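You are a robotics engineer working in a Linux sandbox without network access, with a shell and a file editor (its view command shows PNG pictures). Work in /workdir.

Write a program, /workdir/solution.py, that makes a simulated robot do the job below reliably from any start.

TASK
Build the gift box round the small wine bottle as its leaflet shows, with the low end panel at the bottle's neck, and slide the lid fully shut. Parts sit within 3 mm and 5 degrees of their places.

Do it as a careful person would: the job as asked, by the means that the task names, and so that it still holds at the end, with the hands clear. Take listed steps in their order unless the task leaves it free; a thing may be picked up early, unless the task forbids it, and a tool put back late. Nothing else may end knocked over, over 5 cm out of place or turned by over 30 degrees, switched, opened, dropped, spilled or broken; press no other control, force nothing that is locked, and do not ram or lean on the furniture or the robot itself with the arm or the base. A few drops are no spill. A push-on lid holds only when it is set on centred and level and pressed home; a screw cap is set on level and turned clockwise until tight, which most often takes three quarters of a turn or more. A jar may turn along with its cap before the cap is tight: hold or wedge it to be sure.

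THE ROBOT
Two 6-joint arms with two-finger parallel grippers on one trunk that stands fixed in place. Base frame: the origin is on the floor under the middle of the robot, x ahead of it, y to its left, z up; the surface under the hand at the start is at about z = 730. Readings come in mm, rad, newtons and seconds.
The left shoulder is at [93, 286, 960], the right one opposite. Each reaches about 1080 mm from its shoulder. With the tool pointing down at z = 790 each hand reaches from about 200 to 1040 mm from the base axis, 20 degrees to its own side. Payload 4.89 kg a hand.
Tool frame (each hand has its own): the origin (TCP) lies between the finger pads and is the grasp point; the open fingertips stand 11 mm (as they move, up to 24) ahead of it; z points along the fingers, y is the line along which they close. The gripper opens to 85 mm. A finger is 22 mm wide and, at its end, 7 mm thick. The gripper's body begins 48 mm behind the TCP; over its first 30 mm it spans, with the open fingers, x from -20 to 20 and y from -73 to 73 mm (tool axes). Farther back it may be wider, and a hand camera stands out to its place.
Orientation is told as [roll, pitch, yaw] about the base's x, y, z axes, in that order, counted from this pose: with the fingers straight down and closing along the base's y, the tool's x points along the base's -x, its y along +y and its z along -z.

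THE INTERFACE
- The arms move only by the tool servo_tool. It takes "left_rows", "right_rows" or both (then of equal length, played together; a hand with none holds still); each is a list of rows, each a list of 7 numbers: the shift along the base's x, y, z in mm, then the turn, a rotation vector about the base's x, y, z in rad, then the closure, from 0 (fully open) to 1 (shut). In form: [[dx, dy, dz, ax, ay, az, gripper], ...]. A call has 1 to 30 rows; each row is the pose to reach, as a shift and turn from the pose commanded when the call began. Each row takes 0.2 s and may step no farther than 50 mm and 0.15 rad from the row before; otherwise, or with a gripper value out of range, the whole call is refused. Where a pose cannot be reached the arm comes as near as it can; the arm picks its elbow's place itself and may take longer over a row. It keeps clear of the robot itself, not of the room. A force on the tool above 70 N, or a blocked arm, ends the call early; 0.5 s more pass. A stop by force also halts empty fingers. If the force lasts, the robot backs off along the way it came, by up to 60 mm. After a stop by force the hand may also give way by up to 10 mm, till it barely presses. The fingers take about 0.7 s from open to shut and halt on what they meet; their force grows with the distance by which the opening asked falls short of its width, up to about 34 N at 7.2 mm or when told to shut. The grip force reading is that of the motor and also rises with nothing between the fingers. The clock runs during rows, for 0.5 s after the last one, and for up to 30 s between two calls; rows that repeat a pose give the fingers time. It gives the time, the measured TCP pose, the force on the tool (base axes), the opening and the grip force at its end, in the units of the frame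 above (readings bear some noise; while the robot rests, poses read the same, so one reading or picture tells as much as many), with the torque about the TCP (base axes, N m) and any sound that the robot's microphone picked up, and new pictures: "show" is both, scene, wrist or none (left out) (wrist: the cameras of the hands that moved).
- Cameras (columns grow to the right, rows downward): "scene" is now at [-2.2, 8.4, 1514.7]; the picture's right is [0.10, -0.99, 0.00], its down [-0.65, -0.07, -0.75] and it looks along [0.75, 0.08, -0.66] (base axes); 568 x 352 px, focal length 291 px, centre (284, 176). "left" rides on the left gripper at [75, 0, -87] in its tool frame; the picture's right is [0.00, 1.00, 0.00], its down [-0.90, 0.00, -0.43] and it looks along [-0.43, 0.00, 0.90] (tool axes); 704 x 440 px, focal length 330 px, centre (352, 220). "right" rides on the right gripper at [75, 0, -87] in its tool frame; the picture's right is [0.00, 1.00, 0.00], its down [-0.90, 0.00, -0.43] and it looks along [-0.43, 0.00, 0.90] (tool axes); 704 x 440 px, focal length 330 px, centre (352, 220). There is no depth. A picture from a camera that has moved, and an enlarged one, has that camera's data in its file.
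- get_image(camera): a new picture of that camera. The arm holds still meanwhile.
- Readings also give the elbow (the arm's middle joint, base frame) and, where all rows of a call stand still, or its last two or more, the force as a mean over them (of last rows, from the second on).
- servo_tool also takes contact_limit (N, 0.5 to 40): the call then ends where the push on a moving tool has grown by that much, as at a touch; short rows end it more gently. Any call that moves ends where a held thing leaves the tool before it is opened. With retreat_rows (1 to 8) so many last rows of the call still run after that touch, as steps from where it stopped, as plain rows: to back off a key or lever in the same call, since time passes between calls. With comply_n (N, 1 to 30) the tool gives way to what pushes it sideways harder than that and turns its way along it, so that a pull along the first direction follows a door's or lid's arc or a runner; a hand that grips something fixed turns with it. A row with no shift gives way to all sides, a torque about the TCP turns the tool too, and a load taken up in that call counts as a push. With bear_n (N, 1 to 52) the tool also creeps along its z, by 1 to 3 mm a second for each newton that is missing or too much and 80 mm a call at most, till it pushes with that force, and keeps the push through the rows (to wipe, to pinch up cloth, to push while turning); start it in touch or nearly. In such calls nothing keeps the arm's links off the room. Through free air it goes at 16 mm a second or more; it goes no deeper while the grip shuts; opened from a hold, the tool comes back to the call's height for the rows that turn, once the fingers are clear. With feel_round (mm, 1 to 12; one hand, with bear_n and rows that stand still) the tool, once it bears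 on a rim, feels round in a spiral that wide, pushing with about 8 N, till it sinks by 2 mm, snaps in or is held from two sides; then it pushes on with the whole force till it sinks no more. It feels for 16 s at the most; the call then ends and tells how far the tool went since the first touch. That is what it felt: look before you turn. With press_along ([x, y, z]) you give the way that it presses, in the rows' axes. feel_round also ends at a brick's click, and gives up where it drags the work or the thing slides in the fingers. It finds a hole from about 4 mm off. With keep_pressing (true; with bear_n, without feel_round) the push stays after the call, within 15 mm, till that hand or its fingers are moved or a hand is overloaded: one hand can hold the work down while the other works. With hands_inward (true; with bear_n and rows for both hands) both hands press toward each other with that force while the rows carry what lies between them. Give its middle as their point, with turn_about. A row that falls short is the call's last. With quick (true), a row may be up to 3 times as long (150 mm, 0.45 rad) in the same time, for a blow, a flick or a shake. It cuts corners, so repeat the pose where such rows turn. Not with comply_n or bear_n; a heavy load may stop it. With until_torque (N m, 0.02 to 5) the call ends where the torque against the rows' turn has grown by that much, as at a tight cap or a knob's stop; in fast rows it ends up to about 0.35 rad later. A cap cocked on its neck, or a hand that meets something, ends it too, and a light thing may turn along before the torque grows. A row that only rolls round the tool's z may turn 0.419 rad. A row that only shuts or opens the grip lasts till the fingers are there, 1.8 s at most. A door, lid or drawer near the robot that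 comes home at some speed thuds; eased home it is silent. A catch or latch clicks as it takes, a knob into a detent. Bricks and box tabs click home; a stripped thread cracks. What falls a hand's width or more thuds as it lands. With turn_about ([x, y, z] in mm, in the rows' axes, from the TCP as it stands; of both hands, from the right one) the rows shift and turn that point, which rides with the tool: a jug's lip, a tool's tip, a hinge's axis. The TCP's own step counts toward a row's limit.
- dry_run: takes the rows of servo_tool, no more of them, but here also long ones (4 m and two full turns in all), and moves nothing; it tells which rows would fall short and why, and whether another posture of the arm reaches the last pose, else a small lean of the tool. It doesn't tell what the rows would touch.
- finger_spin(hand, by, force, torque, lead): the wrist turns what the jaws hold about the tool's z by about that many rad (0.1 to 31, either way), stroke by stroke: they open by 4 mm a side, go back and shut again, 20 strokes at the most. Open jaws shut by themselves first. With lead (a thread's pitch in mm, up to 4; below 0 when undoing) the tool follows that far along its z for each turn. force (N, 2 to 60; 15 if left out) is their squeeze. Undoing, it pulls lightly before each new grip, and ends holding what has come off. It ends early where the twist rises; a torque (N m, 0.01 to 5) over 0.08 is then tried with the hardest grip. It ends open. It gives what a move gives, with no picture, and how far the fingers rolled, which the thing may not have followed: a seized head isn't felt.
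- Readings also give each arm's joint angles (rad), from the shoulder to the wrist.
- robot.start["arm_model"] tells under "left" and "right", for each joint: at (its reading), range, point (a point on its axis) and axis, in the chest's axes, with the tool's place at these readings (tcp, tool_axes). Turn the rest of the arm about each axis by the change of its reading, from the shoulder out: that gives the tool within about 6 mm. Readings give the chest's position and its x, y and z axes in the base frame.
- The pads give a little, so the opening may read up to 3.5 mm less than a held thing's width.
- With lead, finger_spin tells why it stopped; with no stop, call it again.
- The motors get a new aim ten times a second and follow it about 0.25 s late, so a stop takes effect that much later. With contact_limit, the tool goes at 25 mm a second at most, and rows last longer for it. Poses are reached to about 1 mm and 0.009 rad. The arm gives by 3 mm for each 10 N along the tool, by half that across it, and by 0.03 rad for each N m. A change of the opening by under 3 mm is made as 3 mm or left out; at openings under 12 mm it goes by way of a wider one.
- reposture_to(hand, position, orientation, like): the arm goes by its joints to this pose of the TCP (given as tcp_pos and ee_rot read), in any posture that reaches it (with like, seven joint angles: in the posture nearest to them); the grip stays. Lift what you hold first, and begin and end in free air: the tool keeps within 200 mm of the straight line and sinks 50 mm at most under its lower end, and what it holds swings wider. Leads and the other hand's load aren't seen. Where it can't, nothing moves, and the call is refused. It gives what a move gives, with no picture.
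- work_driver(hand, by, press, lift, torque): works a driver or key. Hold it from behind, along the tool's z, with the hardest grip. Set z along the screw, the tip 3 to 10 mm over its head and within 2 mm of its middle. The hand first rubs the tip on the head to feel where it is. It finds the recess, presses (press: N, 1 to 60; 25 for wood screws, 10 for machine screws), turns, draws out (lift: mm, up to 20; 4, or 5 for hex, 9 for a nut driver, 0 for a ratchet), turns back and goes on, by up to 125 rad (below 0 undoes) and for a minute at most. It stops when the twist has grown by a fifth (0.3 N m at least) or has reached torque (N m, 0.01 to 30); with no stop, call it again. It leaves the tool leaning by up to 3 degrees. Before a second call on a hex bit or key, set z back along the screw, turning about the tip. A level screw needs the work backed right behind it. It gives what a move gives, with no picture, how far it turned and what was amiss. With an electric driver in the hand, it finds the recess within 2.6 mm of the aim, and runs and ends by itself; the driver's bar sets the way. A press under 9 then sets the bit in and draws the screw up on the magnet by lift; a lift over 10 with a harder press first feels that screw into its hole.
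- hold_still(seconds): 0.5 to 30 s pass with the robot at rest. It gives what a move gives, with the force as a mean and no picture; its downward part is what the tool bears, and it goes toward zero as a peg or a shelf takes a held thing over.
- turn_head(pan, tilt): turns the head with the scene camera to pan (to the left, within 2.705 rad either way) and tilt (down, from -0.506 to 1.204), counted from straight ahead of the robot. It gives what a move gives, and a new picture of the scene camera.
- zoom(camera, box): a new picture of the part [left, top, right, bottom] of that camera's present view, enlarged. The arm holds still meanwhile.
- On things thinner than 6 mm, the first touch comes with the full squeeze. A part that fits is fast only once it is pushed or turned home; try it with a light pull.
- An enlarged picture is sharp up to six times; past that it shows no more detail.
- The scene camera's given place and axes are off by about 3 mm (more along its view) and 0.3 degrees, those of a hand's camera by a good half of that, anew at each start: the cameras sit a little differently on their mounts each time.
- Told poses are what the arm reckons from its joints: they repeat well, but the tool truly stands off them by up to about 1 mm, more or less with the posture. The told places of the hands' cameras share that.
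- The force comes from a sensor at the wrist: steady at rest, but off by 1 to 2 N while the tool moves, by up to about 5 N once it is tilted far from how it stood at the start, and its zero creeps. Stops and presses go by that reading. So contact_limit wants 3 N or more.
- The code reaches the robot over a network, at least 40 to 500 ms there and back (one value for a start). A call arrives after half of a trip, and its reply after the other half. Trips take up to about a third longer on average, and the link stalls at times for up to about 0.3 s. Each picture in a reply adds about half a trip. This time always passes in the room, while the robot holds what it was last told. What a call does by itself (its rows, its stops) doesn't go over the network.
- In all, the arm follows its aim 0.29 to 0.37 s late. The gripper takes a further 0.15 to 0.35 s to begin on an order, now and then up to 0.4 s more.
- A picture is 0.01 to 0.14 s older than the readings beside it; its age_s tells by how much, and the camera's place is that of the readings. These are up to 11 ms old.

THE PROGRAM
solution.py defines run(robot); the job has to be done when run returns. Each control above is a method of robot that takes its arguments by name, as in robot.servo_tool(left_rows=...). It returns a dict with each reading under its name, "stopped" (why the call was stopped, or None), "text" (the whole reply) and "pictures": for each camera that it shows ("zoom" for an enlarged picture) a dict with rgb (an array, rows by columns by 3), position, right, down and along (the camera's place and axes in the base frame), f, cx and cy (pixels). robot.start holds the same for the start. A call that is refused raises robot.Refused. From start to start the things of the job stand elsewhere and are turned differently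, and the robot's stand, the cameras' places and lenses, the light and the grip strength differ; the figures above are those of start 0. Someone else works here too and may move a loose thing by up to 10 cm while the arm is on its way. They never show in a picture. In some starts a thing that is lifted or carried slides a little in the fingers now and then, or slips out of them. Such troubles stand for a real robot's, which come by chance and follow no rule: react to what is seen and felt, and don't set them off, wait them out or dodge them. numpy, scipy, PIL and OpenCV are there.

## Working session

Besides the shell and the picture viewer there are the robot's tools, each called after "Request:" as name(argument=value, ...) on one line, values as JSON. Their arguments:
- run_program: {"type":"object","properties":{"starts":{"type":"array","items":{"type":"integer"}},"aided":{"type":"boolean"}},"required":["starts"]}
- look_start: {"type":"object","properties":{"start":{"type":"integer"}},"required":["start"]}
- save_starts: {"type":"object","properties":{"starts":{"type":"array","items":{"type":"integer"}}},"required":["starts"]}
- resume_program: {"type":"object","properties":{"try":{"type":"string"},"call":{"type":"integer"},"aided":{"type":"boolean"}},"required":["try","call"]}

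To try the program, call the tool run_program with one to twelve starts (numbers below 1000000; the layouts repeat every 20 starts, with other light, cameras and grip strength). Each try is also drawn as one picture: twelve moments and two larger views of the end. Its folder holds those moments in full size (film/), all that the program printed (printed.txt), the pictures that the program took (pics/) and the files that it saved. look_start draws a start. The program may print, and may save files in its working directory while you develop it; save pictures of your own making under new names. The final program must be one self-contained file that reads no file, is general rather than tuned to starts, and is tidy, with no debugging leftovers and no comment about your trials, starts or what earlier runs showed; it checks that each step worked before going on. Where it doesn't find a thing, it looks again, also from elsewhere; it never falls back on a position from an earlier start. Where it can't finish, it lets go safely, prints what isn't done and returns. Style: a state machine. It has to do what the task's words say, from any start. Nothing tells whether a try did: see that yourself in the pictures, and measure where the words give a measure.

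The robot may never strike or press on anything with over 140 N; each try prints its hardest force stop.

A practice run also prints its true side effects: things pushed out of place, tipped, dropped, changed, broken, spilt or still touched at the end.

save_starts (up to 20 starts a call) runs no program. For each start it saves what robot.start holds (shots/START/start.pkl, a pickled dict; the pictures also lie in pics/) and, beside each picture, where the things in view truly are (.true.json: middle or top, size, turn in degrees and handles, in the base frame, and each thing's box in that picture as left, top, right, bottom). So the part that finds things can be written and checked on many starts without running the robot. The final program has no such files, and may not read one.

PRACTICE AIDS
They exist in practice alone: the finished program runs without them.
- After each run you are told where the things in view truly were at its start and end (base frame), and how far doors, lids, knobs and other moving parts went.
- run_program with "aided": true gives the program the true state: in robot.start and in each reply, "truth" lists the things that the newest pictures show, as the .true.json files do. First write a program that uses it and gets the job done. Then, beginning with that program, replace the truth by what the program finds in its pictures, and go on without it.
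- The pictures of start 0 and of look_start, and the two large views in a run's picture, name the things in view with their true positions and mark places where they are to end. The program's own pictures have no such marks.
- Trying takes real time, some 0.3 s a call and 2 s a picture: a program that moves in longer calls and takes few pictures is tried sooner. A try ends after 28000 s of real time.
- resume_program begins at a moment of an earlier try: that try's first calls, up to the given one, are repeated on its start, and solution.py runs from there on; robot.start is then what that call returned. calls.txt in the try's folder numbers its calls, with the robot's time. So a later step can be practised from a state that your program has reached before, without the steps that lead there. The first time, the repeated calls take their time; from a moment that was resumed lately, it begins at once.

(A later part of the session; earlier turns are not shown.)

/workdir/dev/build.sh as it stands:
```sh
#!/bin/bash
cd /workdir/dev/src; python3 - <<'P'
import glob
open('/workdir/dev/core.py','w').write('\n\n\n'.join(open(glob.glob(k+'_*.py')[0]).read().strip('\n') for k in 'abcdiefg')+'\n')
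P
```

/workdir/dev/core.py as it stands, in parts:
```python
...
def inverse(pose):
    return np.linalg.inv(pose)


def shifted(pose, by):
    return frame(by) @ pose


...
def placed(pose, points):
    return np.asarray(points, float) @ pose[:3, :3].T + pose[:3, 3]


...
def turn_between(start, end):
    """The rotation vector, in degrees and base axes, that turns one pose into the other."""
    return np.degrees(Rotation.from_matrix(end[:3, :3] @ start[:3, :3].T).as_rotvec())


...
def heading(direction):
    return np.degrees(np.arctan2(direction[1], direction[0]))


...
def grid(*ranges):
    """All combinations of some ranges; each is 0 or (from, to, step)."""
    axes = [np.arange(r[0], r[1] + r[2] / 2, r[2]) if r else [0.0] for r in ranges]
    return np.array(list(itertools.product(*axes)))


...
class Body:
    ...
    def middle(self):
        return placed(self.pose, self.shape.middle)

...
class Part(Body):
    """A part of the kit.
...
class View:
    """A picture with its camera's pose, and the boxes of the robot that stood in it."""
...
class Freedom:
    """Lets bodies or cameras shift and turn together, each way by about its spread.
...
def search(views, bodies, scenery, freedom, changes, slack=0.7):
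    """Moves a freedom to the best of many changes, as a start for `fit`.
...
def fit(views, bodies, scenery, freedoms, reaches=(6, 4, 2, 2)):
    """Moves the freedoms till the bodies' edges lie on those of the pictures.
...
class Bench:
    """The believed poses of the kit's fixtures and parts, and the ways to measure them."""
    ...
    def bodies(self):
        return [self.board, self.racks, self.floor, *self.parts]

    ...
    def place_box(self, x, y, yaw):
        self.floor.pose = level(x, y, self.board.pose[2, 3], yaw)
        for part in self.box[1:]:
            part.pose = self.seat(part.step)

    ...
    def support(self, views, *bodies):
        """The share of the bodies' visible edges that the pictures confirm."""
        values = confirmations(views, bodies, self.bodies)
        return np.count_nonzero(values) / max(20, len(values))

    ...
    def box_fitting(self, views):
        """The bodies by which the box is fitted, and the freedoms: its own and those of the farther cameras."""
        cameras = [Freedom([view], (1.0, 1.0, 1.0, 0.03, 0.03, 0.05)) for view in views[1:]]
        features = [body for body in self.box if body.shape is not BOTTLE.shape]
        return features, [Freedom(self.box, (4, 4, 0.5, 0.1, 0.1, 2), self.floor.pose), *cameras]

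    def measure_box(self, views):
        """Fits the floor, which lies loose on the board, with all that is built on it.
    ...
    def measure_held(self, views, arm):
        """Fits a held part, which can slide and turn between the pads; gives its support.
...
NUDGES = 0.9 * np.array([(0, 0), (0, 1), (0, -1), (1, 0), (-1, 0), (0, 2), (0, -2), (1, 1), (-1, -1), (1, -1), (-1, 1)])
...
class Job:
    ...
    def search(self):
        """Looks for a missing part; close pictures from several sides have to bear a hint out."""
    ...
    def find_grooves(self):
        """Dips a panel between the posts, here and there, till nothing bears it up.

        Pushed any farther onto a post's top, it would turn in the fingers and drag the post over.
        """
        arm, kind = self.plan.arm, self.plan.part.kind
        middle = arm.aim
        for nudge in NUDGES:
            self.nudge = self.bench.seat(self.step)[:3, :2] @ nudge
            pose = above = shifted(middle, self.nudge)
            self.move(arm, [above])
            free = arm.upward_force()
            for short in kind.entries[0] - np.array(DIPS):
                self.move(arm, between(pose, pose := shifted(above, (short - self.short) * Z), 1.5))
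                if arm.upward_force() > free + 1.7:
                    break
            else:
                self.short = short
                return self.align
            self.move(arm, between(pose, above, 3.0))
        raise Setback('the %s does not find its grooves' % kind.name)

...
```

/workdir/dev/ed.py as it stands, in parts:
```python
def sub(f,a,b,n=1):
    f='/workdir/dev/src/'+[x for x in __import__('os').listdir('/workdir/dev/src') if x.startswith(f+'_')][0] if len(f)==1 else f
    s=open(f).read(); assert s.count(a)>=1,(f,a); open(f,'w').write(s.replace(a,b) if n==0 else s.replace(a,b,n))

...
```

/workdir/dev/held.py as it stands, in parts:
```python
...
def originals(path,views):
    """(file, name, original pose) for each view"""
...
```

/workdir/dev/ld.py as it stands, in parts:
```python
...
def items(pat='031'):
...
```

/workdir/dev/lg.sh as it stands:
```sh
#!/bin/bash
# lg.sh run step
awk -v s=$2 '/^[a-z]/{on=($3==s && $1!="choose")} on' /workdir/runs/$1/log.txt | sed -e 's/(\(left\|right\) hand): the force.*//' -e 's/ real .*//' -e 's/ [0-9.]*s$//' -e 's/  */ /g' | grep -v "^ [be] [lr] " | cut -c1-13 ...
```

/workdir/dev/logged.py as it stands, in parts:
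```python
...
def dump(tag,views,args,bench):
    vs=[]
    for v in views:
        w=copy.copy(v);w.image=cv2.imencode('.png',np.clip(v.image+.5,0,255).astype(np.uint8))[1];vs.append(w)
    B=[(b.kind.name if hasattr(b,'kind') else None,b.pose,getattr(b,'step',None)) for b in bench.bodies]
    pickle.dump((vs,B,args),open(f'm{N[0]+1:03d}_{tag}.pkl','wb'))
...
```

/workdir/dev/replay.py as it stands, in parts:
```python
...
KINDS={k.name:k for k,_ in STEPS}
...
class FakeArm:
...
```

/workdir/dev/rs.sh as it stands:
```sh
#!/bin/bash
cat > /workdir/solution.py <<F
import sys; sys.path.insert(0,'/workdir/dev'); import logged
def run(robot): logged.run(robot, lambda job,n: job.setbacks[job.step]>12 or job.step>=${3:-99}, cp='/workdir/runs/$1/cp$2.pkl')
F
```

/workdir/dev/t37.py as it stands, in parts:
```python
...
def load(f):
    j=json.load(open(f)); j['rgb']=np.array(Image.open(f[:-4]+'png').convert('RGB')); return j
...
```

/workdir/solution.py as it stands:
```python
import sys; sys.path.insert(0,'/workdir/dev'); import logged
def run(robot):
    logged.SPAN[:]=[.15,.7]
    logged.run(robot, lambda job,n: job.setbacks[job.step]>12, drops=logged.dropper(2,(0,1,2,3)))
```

```bash
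cd /workdir/dev; cat > t42.py <<'E'
"""replays box + held fits from the cameras' original poses: VARIANT runs..."""
from held import *
import sys,time
from multiprocessing import Pool
def load2(path):
    vs,B,args=pickle.load(open(path,'rb'));o=originals(path,vs)
    if not o: return None
    views=[]
    for w in vs:
        v=View.__new__(View);v.__dict__.update(w.__dict__);v.image=cv2.imdecode(w.image,1).astype(np.float32);views.append(v)
    bench=Bench(B[0][1]);bench.floor.pose=B[2][1];bench.parts=[];bench.missing=[]
    for n,p,s in B[3:]:
        q=Part(KINDS[n],p);q.step=s;bench.parts.append(q)
    return views,bench,args,o
def box_search(self, views):
    self.place_box(*self.floor.pose[:2, 3], heading(self.floor.pose[:3, 0]))
    features, freedoms = self.box_fitting(views)
    for reach, step in ((24, 2), (4, 0.5)):
        span, turn = (-reach, reach, step), (-reach / 4, reach / 4, step / 2)
        search(views, features, self.bodies, freedoms[0], grid(span, span, 0, 0, 0, turn), step / 2)
    fit(views, features, self.bodies, freedoms, (6, 4, 3, 2))
    if self.support(views[:1], *features) < 0.8:
        together = Freedom([*self.box, *views[1:]], (4, 4, 0, 0, 0, 0), self.floor.pose)
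        search(views[:1], features, self.bodies, together, grid((-6, 6, 0.3), (-6, 6, 0.3), 0, 0, 0, 0), 0.3)
        freedoms=self.box_fitting(views)[1]
        fit(views, features, self.bodies, freedoms, (6, 4, 3, 2))
    again=False
    for view,freedom in zip(views[1:],freedoms[1:]):
        before=freedom.value
        search([view], features, self.bodies, freedom, grid((-6, 6, 0.3), (-6, 6, 0.3), 0, 0, 0, 0), 0.3)
    fit(views, features, self.bodies, freedoms, (3, 2))
    return self.support(views, *features)
def one(job):
    var,d=job;off={n:np.zeros(3) for n in('scene','left','right')};out={}
    for f in sorted(glob.glob(d+'/m*_held.pkl')+glob.glob(d+'/m*_seated.pkl')):
        r=load2(f)
        if not r or len(r[0])<3: continue
        views,b,a,o=r;held='held' in f;part=b.bodies[a[0]]
        if not held and 'b' not in var: continue
        if held and np.linalg.norm(part.middle[:2]-b.floor.pose[:2,3])>(300 if part.kind is LID else 135): continue
        for k,(v,(_,n,p)) in enumerate(zip(views,o)): v.pose=shifted(p,off[n]) if k else v.pose
        eyes=[v.eye for v in views]
        if not held: step=part.step;part.step=None
        s=box_search(b,views) if 'a' in var else b.measure_box(views)
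        if 'b' in var and s>.6:
            for v,e,(_,n,p) in list(zip(views,eyes,o))[1:]: off[n]=off[n]+0.3*(v.eye-e)
        if not held: continue
        feats=b.box_fitting(views)[0];sb=[b.support([v],*feats) for v in views]
        arm=FakeArm(a[1],part);mid=part.middle;p0=part.pose;sh=b.measure_held(views,arm)
        out[int(f.split('/m')[-1][:3])]=dict(kind=part.kind.name,d=part.middle-mid,t=turn_between(p0,part.pose),rel=placed(inverse(b.floor.pose),part.middle),floor=b.floor.pose[:3,3],sb=sb,sh=sh,shift=[v.eye-x[2][:3,3] for v,x in zip(views,o)],off=off[o[2][1]].copy())
    return d[14:],out
if __name__=='__main__':
    var=sys.argv[1];runs=sorted(sum((glob.glob('/workdir/runs/%s*'%a) for a in sys.argv[2:]),[]))
    R=dict(Pool(2).map(one,[(var,d) for d in runs],1)) 
    pickle.dump(R,open(f'/tmp/h_{var}.pkl','wb'))
    if len(runs)<3:
        for r,o in R.items():
            for n,x in o.items(): print(r,n,x['kind'][:5],x['d'],x['shift'][2],np.round(x['sb'],2).tolist(),round(x['sh'],2)) if n<90 else 0
E
export OMP_NUM_THREADS=1; time (for v in 0 a; do python3 t42.py $v 054_start3003 > /tmp/o_$v.txt & done; wait); paste /tmp/o_0.txt /tmp/o_a.txt | sed 's/054_start3003//g'
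```

```text
 16 corne [ 0.2 -0.   0.1] [ 1.8 -2.1 -1.1] [0.86, 1.0, 0.63] 0.61	 16 corne [ 0.2 -0.1  0.2] [-2.2 -0.8 -1.9] [0.86, 1.0, 0.97] 0.77
 19 corne [-0.2 -0.6  0.6] [-0.6 -0.3 -0.6] [0.98, 0.93, 0.97] 0.9	 19 corne [-0.2 -0.6  0.6] [-0.6 -0.3 -0.6] [0.98, 0.93, 0.97] 0.9
 28 corne [ 0.  -0.4  0.5] [-2.2 -1.2 -2. ] [0.95, 0.96, 0.9] 0.9	 28 corne [ 0.  -0.4  0.5] [-2.2 -1.2 -2. ] [0.95, 0.96, 0.9] 0.9
 37 corne [-0.2 -0.8  0.4] [-0.5  0.7  0.1] [0.95, 0.9, 0.93] 0.92	 37 corne [-0.2 -0.8  0.4] [-0.5  0.7  0.1] [0.95, 0.9, 0.93] 0.92
 38 corne [-0.  -0.1  0.1] [-0.6  0.5  0.1] [0.96, 0.91, 0.93] 0.92	 38 corne [-0.  -0.1  0.1] [-0.6  0.5  0.1] [0.96, 0.91, 0.93] 0.92
 41 foot  [-0.3 -0.5  0.4] [ 0.  -0.3 -2.5] [0.85, 0.94, 0.39] 0.65	 41 foot  [-0.3 -0.4  0.5] [-2.4 -1.5 -1.6] [0.85, 0.94, 0.9] 0.92
 44 neck  [0.4 0.2 0.4] [ 0.6  0.9 -2.8] [0.88, 0.87, 0.36] 0.55	 44 neck  [0.4 0.1 0.6] [-1.9 -0.6 -1.4] [0.89, 0.87, 0.86] 0.83
 47 bottl [-1. -2. -0.] [0.2 1.7 1. ] [0.73, 0.88, 0.89] 0.82	 47 bottl [-1. -2.  0.] [0.2 1.7 1. ] [0.73, 0.88, 0.88] 0.82
 48 bottl [ 0.3 -0.  -0.2] [-0.1  1.5  1.1] [0.66, 0.86, 0.9] 0.86	 48 bottl [ 0.3 -0.  -0.2] [-0.1  1.5  1.1] [0.66, 0.86, 0.9] 0.86
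 51 side  [0.5 1.2 0.3] [-1.8 -1.9 -0.7] [0.74, 0.9, 0.8] 0.83	 51 side  [0.5 1.2 0.2] [-1.8 -1.9 -0.7] [0.73, 0.9, 0.8] 0.83
 52 side  [ 0.3  0.5 -0.1] [-2.2 -2.  -0.7] [0.82, 0.9, 0.81] 0.89	 52 side  [ 0.3  0.5 -0.1] [-2.2 -2.  -0.7] [0.82, 0.9, 0.81] 0.9
 53 side  [ 0.1  0.2 -0. ] [-2.3 -2.  -0.8] [0.82, 0.9, 0.81] 0.89	 53 side  [ 0.1  0.2 -0. ] [-2.3 -2.  -0.8] [0.82, 0.9, 0.81] 0.89
 56 side  [-0.4 -1.1 -0.4] [-2.8 -3.1 -0.1] [0.75, 0.89, 0.85] 0.94	 56 side  [-0.4 -1.1 -0.4] [-2.8 -3.1 -0.1] [0.75, 0.89, 0.85] 0.94
 57 side  [ 0.1 -0.4 -0.1] [-2.7 -2.8 -0.7] [0.83, 0.89, 0.86] 0.93	 57 side  [ 0.1 -0.4 -0.1] [-2.7 -2.8 -0.7] [0.83, 0.89, 0.86] 0.93
 58 side  [ 0.1 -0.1  0. ] [-2.7 -2.9 -0.6] [0.8, 0.92, 0.86] 0.93	 58 side  [ 0.1 -0.1  0. ] [-2.7 -3.  -0.6] [0.81, 0.92, 0.85] 0.93
 67 tall  [ 0.9 -0.1  0.2] [-2.9 -4.1 -0.4] [0.85, 0.91, 0.88] 0.86	 67 tall  [ 0.9 -0.1  0.2] [-2.9 -4.1 -0.4] [0.85, 0.91, 0.88] 0.86
 68 tall  [ 0.3 -0.   0.4] [-3.  -3.8 -0.8] [0.89, 0.89, 0.89] 0.88	 68 tall  [ 0.3 -0.   0.4] [-3.  -3.8 -0.8] [0.89, 0.89, 0.89] 0.88
 69 tall  [-0.1  0.   0. ] [-2.7 -3.7 -0.5] [0.88, 0.91, 0.88] 0.9	 69 tall  [-0.1  0.   0. ] [-2.7 -3.7 -0.5] [0.88, 0.91, 0.89] 0.9
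 76 low e [ 4.  -0.2  0.9] [ 1.8 -1.2 -1.7] [0.81, 0.9, 0.44] 0.7	 76 low e [-0.9 -0.1  0.7] [-2.5 -3.2 -0.8] [0.81, 0.9, 0.88] 0.82
 78 low e [-1.4  0.1 -0.4] [ 1.1  0.1 -2.7] [0.81, 0.88, 0.4] 0.7	 78 low e [-4.7 -0.1 -0.1] [-2.2 -2.7 -0.7] [0.82, 0.89, 0.85] 0.82
 81 low e [ 0.1 -0.   0.2] [ 2.  -1.4 -1.4] [0.81, 0.9, 0.35] 0.67	 81 low e [-4.8 -0.   0.9] [-2.2 -2.3 -0.8] [0.81, 0.89, 0.9] 0.73
 83 low e [-0.6 -0.  -0.1] [ 0.5 -0.1 -2.7] [0.82, 0.89, 0.39] 0.72	 83 low e [-3.8 -0.1  0.2] [-2.1 -2.3 -0.9] [0.82, 0.89, 0.87] 0.78
 85 low e [-3.5  0.1  1.5] [-1.2  1.8 -2.4] [0.77, 0.88, 0.76] 0.76	 85 low e [-3.5  0.1  1.5] [-1.2  1.8 -2.4] [0.77, 0.88, 0.76] 0.76
 86 low e [ 5.5 -0.1 -0.9] [ 1.8 -1.5 -1.5] [0.82, 0.88, 0.26] 0.65	 86 low e [ 0.1 -0.1 -0.4] [-2.3 -1.8 -0.7] [0.8, 0.89, 0.88] 0.8
 88 low e [ 2.  -0.1 -2.7] [ 1.6 -1.4 -1.5] [0.84, 0.89, 0.36] 0.66	 88 low e [-2.7 -0.1 -2.7] [-2. -2. -1.] [0.83, 0.88, 0.85] 0.75
real	1m31.717s
user	2m45.059s
sys	0m1.803s
```

```bash
cd /workdir/dev; export OMP_NUM_THREADS=1; for v in 0 a ab; do python3 t42.py $v 054 052; done
```

```text
Still running in the background as job /tmp/bash_jobs.1000/cff8c1207590 (pid 18717).
```

```bash
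cd /workdir; bash dev/lg.sh 054_start80002 6 | head -70; cat /tmp/bash_jobs.1000/cff8c1207590/stdout
```

```text
approach step 6 call 247 t 600
 50 loose d [-0.9 0.4 -0.8] [0.5 0. 0.8] sup [0.64, 0.86] 0.78 at [ 711.6 -504.8 755.4]
grip step 6 call 250 t 603
 f [ 710.8 -484.8 767. ] [0.2 0.3 0.8] [-3. 3. 5.]
 opening 51.3
lift step 6 call 252 t 611
 ! 253 stopped in row 7 (right hand): the held thing left the tool; the commanded pose is now the measured one []
 f [ 712. -484.9 805.3] [ 0.3 1.2 12.4] [-3. 1. 1.]
 SETBACK the bottle has slipped out of the fingers
recover step 6 call 254 t 616
search step 6 call 254 t 616
 ! 255 stopped in row 3 (right hand): the held thing left the tool; the commanded pose is now the measured one []
 SETBACK stopped in row 3 (right hand): the held thing left the tool; the commanded pose is now the measured one
recover step 6 call 255 t 617
search step 6 call 255 t 617
 51 locate 1 bottle [ 706.5 -501.2 756.1] [ 0.1 -1. -0. ] -177 84.76
 52 locate 1 bottle [ 713.5 -505. 794.1] [ 0. -1. -0.] 2 0.0
 53 locate 1 bottle [ 706.4 -501.2 756.1] [ 0.1 -1. -0. ] 4 85.21
 54 locate 1 bottle [ 713.5 -505. 794.1] [ 0. -1. -0.] 2 0.0
 55 locate 4 bottle [ 710. -503. 755.9] [ 0. -1. 0.] 2 315.98
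approach step 6 call 272 t 651
 56 loose d [-0.5 0.1 -0.7] [0.2 0. 0.6] sup [0.69, 0.84] 0.78 at [ 709.5 -502.9 755.2]
grip step 6 call 275 t 661
 f [ 707.1 -483.1 766.3] [-0.1 0. 1. ] [-1. -1. 2.]
 opening 51.5
lift step 6 call 277 t 669
 f [ 707.4 -483. 795.9] [ 0.1 0.3 -3.9] [-6. 2. 0.]
carry step 6 call 278 t 671
align step 6 call 280 t 680
 56 box d [ 0.6 -0.5 -0.5] [-0. -0. -0.] sup [0.94, 0.81, 0.85] 0.86 at [685.8 70.4 749.3]
 57 held d [1.3 0.5 0.3] [ 1.6 -0. 1.1] sup [0.0, 0.84, 0.75] 0.81 at [686.3 70.7 821.3]
 f [684. 89.1 830.1] [ 0.4 0.2 -2.6] [-3. 8. 2.]
insert step 6 call 284 t 685
 f [684.1 89.6 800. ] [ 0.1 -1. 3.4] [28. 8. 6.]
 short 1.4
release step 6 call 285 t 689
inspect step 6 call 287 t 695
 57 box d [ 0.2 -0. -0.2] [0. 0. 0.] sup [0.79, 0.87, 0.9] 0.86 at [685.9 70.4 749.1]
 58 seated d [ 0.4 -0.8 0.2] [-0.3 -0. 0.2] sup [0.69, 0.91, 0.69] 0.77 at [686.2 68.5 788.3]
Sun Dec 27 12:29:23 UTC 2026
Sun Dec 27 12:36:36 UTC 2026
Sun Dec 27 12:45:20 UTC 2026
```

```bash
cd /workdir/dev; cat > t43.py <<'E'
import pickle,sys,numpy as np
np.set_printoptions(precision=1,suppress=True,linewidth=200)
A,B=[pickle.load(open(f'/tmp/h_{v}.pkl','rb')) for v in sys.argv[1:3]]
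for nm,R in zip(sys.argv[1:3],(A,B)):
    X=[x for o in R.values() for x in o.values()]
    print(nm,len(X),'box support by view',np.round(np.mean([x['sb'] for x in X],0),3).tolist(),'low',[sum(x['sb'][k]<.6 for x in X) for k in range(3)],'held',round(np.mean([x['sh'] for x in X]),3),'|d|',round(np.mean([min(3,np.linalg.norm(x['d'])) for x in X]),3))
for r in A:
    for n,a in A[r].items():
        b=B[r][n]
        if r=='054_start3003' and n>76: continue
        if np.linalg.norm(a['rel']-b['rel'])>float(sys.argv[3]) or min(b['sb'])<.55:
            print(r[-9:],n,a['kind'][:5],*[f"| d{x['d']} s{x['shift'][2]} {np.round(x['sb'],2).tolist()} {x['sh']:.2f}" for x in(a,b)],b['rel']-a['rel'])
E
python3 t43.py 0 a 0.6; sleep 120; cat /tmp/bash_jobs.1000/cff8c1207590/stdout
```

```text
0 588 box support by view [0.843, 0.91, 0.866] low [np.int64(21), np.int64(0), np.int64(25)] held 0.863 |d| 0.61
a 588 box support by view [0.843, 0.91, 0.889] low [np.int64(21), np.int64(0), np.int64(0)] held 0.868 |d| 0.667
tart60011 63 lid | d[-0.2 -0.4  0.5] s[-1.   1.6  0.7] [0.0, 0.85, 0.9] 0.86 | d[-0.2 -0.4  0.5] s[-1.   1.6  0.7] [0.0, 0.85, 0.9] 0.86 [ 0. -0. -0.]
tart70007 62 lid | d[ 0.5 -0.  -0.2] s[-0.  -0.  -0.8] [0.0, 0.91, 0.92] 0.93 | d[ 0.5 -0.  -0.2] s[-0.  -0.1 -0.8] [0.0, 0.91, 0.92] 0.93 [-0.  0.  0.]
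tart70026 70 lid | d[-0.5 -0.2 -0.2] s[-0.7 -0.1  0.4] [0.0, 0.83, 0.91] 0.93 | d[-0.5 -0.2 -0.2] s[-0.7 -0.1  0.4] [0.0, 0.83, 0.91] 0.93 [ 0. -0.  0.]
tart70029 58 lid | d[-0.6  0.1 -0.4] s[-0.6  0.4  0.6] [0.0, 0.88, 0.88] 0.92 | d[-0.6  0.1 -0.4] s[-0.6  0.4  0.7] [0.0, 0.88, 0.88] 0.92 [ 0. -0. -0.]
tart70043 62 lid | d[0.3 0.  0.6] s[-0.   0.4  0.5] [0.0, 0.91, 0.91] 0.90 | d[0.3 0.  0.6] s[-0.   0.4  0.5] [0.0, 0.9, 0.91] 0.90 [-0.  0.  0.]
tart70076 67 lid | d[-0.6 -0.1 -0.1] s[-0.4  1.8  1.1] [0.0, 0.89, 0.91] 0.92 | d[-0.6 -0.1 -0.1] s[-0.4  1.8  1.1] [0.0, 0.89, 0.91] 0.92 [ 0. -0. -0.]
tart70085 65 lid | d[-0.2  0.1 -0.1] s[-2.   1.3  1.2] [0.0, 0.86, 0.91] 0.89 | d[-0.2  0.1 -0.1] s[-2.   1.3  1.2] [0.0, 0.86, 0.91] 0.89 [ 0. -0. -0.]
tart70089 60 lid | d[0.1 0.1 0.3] s[1.  0.6 0.9] [0.0, 0.85, 0.88] 0.91 | d[0.1 0.1 0.3] s[1.  0.6 0.9] [0.0, 0.85, 0.88] 0.91 [-0. -0.  0.]
tart70104 59 lid | d[-1.  -0.2 -0.8] s[-1.8 -0.2  0.9] [0.0, 0.87, 0.88] 0.92 | d[-1.  -0.2 -0.8] s[-1.8 -0.2  0.9] [0.0, 0.87, 0.88] 0.92 [ 0.  0. -0.]
tart70141 81 lid | d[0.1 0.1 0.2] s[-0.6  0.9  1.7] [0.0, 0.9, 0.89] 0.86 | d[0.1 0.1 0.2] s[-0.6  0.9  1.7] [0.0, 0.9, 0.89] 0.86 [-0. -0.  0.]
tart70161 62 lid | d[-0.4 -0.3  0. ] s[ 1.2 -0.7  0.2] [0.0, 0.89, 0.93] 0.90 | d[-0.4 -0.3  0. ] s[ 1.2 -0.7  0.2] [0.0, 0.88, 0.93] 0.90 [-0. -0.  0.]
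tart70163 64 lid | d[ 0.6 -0.4  1. ] s[-0.4  1.1  0.1] [0.0, 0.88, 0.92] 0.89 | d[ 0.6 -0.4  1. ] s[-0.4  1.1  0.1] [0.0, 0.88, 0.92] 0.89 [ 0. -0. -0.]
start3000 88 lid | d[-0.7 -0.3 -0. ] s[ 0.1 -1.1 -0.6] [0.0, 0.88, 0.91] 0.94 | d[-0.7 -0.3 -0. ] s[ 0.1 -1.1 -0.6] [0.0, 0.88, 0.91] 0.94 [ 0. -0. -0.]
start3003 76 low e | d[ 4.  -0.2  0.9] s[ 1.8 -1.2 -1.7] [0.81, 0.9, 0.44] 0.70 | d[-0.9 -0.1  0.7] s[-2.5 -3.2 -0.8] [0.81, 0.9, 0.88] 0.82 [-5.   0.2  0.1]
start3005 81 lid | d[ 0.7  0.  -0.1] s[-0.5  0.3  1.7] [0.0, 0.89, 0.88] 0.86 | d[ 0.7  0.  -0.1] s[-0.5  0.3  1.7] [0.0, 0.89, 0.88] 0.86 [ 0. -0.  0.]
start3007 75 lid | d[-0.6 -0.2 -0.3] s[0.1 0.1 0.5] [0.0, 0.9, 0.91] 0.92 | d[-0.6 -0.2 -0.3] s[0.1 0.1 0.5] [0.0, 0.9, 0.91] 0.92 [ 0. -0. -0.]
start3008 72 lid | d[-0.5 -0.5  0.4] s[ 0.5 -0.7 -0.6] [0.0, 0.87, 0.9] 0.92 | d[-0.5 -0.5  0.4] s[ 0.5 -0.7 -0.6] [0.0, 0.87, 0.91] 0.92 [-0.  0.  0.]
start3010 81 lid | d[ 0.5 -0.1 -1.1] s[-1.9 -0.8  0.6] [0.0, 0.89, 0.87] 0.92 | d[ 0.5 -0.1 -1.1] s[-1.9 -0.7  0.6] [0.0, 0.89, 0.87] 0.92 [-0.  0.  0.]
start3013 76 lid | d[-0.7 -0.   0.4] s[-0.9  1.5  1. ] [0.0, 0.88, 0.89] 0.88 | d[-0.7 -0.   0.4] s[-0.9  1.5  1. ] [0.0, 0.88, 0.89] 0.88 [ 0. -0.  0.]
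start3016 84 lid | d[-1.   0.1 -0.4] s[-1.7  0.3  0.7] [0.0, 0.89, 0.9] 0.90 | d[-1.   0.1 -0.4] s[-1.7  0.3  0.7] [0.0, 0.89, 0.9] 0.90 [-0. -0. -0.]
start3019 73 lid | d[-0.3 -0.1 -0.4] s[-1.4  1.1  1.9] [0.0, 0.89, 0.89] 0.93 | d[-0.3 -0.1 -0.4] s[-1.4  1.1  1.9] [0.0, 0.89, 0.89] 0.93 [-0.  0. -0.]
tart80002 88 lid | d[-0.1  0.  -0.1] s[-0.7  0.6  1. ] [0.0, 0.88, 0.86] 0.83 | d[-0.1  0.  -0.1] s[-0.7  0.5  1. ] [0.0, 0.88, 0.85] 0.83 [ 0. -0. -0.]
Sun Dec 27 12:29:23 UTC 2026
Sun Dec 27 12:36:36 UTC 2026
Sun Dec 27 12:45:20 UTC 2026
```

```bash
cd /workdir/dev; sleep 200; cat /tmp/bash_jobs.1000/cff8c1207590/stdout; python3 t43.py a ab 0.7 | grep -v " lid | d.*\[0.0," | cut -c1-190
```

```text
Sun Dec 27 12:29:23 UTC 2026
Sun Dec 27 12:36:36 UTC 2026
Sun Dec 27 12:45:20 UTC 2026Traceback (most recent call last):
  File "/workdir/dev/t43.py", line 3, in <module>
    A,B=[pickle.load(open(f'/tmp/h_{v}.pkl','rb')) for v in sys.argv[1:3]]
                     ~~~~^^^^^^^^^^^^^^^^^^^^^^^^
FileNotFoundError: [Errno 2] No such file or directory: '/tmp/h_ab.pkl'
```

```bash
cd /workdir/dev; python3 t43.py a ab 0.7 | grep -v " lid | d.*\[0.0," | cut -c1-190
```

```text
a 588 box support by view [0.843, 0.91, 0.889] low [np.int64(21), np.int64(0), np.int64(0)] held 0.868 |d| 0.667
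ab 588 box support by view [0.844, 0.91, 0.889] low [np.int64(21), np.int64(0), np.int64(0)] held 0.868 |d| 0.67
tart70076 39 bottl | d[-0.7  0.6  2.1] s[0.4 0.1 1. ] [0.9, 0.86, 0.89] 0.89 | d[-0.2  0.4  1.6] s[0.4 0.1 1.2] [0.91, 0.86, 0.89] 0.90 [ 0.5 -0.2 -0.6]
tart70141 84 lid | d[ 0.7 -0.2  0.8] s[-1.2  1.2  2. ] [0.88, 0.91, 0.91] 0.83 | d[-0.4  0.1 -0.7] s[-1.3  1.   2.2] [0.89, 0.92, 0.91] 0.78 [-1.   0.4 -1.5]
tart70161 34 neck  | d[0.4 0.2 1.3] s[-0.5  1.4  0.6] [0.88, 0.87, 0.79] 0.88 | d[ 0.4 -0.5  2.1] s[-0.5  1.4  0.7] [0.88, 0.87, 0.79] 0.86 [-0.1 -0.7  0.8]
```

```bash
cd /workdir/dev; python3 - <<'E'
from ed import *
sub('e','''        if self.support(views[:1], *features) < 0.8:
            together = Freedom([*self.box, *views[1:]], (4, 4, 0, 0, 0, 0), self.floor.pose)
            search(views[:1], features, self.bodies, together, grid((-6, 6, 0.3), (-6, 6, 0.3), 0, 0, 0, 0), 0.3)
            fit(views, features, self.bodies, self.box_fitting(views)[1], (6, 4, 3, 2))
        return''','''        aside = grid((-6, 6, 0.3), (-6, 6, 0.3), 0, 0, 0, 0)
        if self.support(views[:1], *features) < 0.8:
            together = Freedom([*self.box, *views[1:]], (4, 4, 0, 0, 0, 0), self.floor.pose)
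            search(views[:1], features, self.bodies, together, aside, 0.3)
            features, freedoms = self.box_fitting(views)
            fit(views, features, self.bodies, freedoms, (6, 4, 3, 2))
        for view, camera in zip(views[1:], freedoms[1:]):
            search([view], features, self.bodies, camera, aside, 0.3)
        fit(views, features, self.bodies, freedoms, (3, 2))
        return''')
sub('g','''        """Dips a panel between the posts, here and there, till nothing bears it up.

        Pushed any farther''','''        """Dips a panel between the posts, here and there, till nothing bears it up; after a setback, farther round.

        Pushed any farther''')
sub('g',"for nudge in NUDGES:\n            self.nudge","for nudge in NUDGES * (1 + self.fumbles % 3):\n            self.nudge")
E
bash build.sh; awk 'length>120' core.py; cat src/a_geometry.py | sed -n 1,30p; bash rs.sh 054_start3003 367; cat ../solution.py
```

```text
"""Builds the wine gift box round its bottle, in the order of the leaflet, and slides the lid shut.

Every thing has a model made of boxes and edges. The edges are fitted to the pictures to tell
where it is; the boxes tell what hides it and what a hand would run into. Lengths are in mm,
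angles in degrees unless they are named as rad, poses are 4 x 4 matrices in the base frame.
"""
import contextlib
import functools
import itertools
from dataclasses import dataclass, replace

import cv2
import numpy as np
from scipy.spatial.transform import Rotation

X, Y, Z = np.eye(3)
QUARTER_TURNS = np.rint(Rotation.create_group('O').as_matrix())


# ---------------------------------------------------------------------------- poses and boxes

def frame(at=(0, 0, 0), turn=(0, 0, 0)):
    """The pose at a point, turned by a rotation vector in degrees."""
    pose = np.eye(4)
    pose[:3, :3] = Rotation.from_rotvec(np.radians(turn)).as_matrix()
    pose[:3, 3] = at
    return pose


def level(x, y, z, yaw=0.0):
import sys; sys.path.insert(0,'/workdir/dev'); import logged
def run(robot): logged.run(robot, lambda job,n: job.setbacks[job.step]>12 or job.step>=99, cp='/workdir/runs/054_start3003/cp367.pkl')
```

Request:
resume_program(try="054_start3003", call=367)

```text
start 3003: the program ran to its end; ended at 852 s after 70 calls; force stops 0; side effects: none; picture: runs/055_start3003/film.png
truly, at the start (base frame, mm): grooved walnut corner post middle [605.0, -95.0, 790.0], turned 0.0 degrees; grooved walnut corner post middle [605.0, -145.0, 790.0], turned -90.0 degrees; grooved walnut corner post middle [605.0, -195.0, 790.0], turned -90.0 degrees; grooved walnut corner post middle [605.0, -245.0, 790.0], turned -180.0 degrees; railed side panel middle [736.0, 420.0, 785.0], turned -90.0 degrees; railed side panel middle [791.0, 420.0, 785.0], turned -90.0 degrees; tall end panel middle [675.0, 356.0, 785.0], turned -90.0 degrees; low end panel middle [675.0, 484.0, 779.0], turned -90.0 degrees; bottle neck cradle middle [620.0, 356.0, 766.0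], turned -90.0 degrees; bottle foot cradle middle [568.0, 161.0, 756.0], turned -30.0 degrees; small wine bottle middle [804.0, -204.0, 840.0], turned -6.0 degrees; small sliding lid middle [715.0, -166.0, 769.0], turned -90.0 degrees; teal kit board middle [720.0, 120.0, 748.0], turned -90.0 degrees; gift box leaflet middle [989.0, 345.0, 863.0], turned -90.0 degrees; mortised gift box floor middle [735.0, 120.0, 749.0], turned -90.0 degrees
truly, at the end (base frame, mm): grooved walnut corner post middle [786.0, 229.0, 790.0], turned -180.0 degrees; grooved walnut corner post middle [787.0, 12.0, 790.0], turned 90.0 degrees; grooved walnut corner post middle [682.0, 229.0, 790.0], turned -90.0 degrees; grooved walnut corner post middle [683.0, 12.0, 790.0], turned 0.0 degrees; railed side panel middle [782.0, 121.0, 794.0], turned 90.0 degrees; railed side panel middle [688.0, 120.0, 794.0], turned -90.0 degrees; tall end panel middle [734.0, 229.0, 794.0], turned 0.0 degrees; low end panel middle [735.0, 12.0, 788.0], turned -180.0 degrees; bottle neck cradle middle [735.0, 48.0, 767.0], turned 0.0 degrees; bottle foot cradle middle [735.0, 180.0, 762.0], turned -180.0 degrees; small wine bottle middle [735.0, 121.0, 788.0], turned -180.0 degrees; small sliding lid middle [735.0, 116.0, 831.0], turned -90.0 degrees
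The gift box is built and its lid is shut.
setbacks [0, 0, 0, 0, 0, 0, 0, 0, 0, 0, 0, 0, 0] real 150
```

```bash
cd /workdir; cp dev/shim.py solution.py; cat solution.py
```

```text
import sys; sys.path.insert(0,'/workdir/dev'); import logged
def run(robot): logged.run(robot, lambda job,n: job.setbacks[job.step]>9)
```

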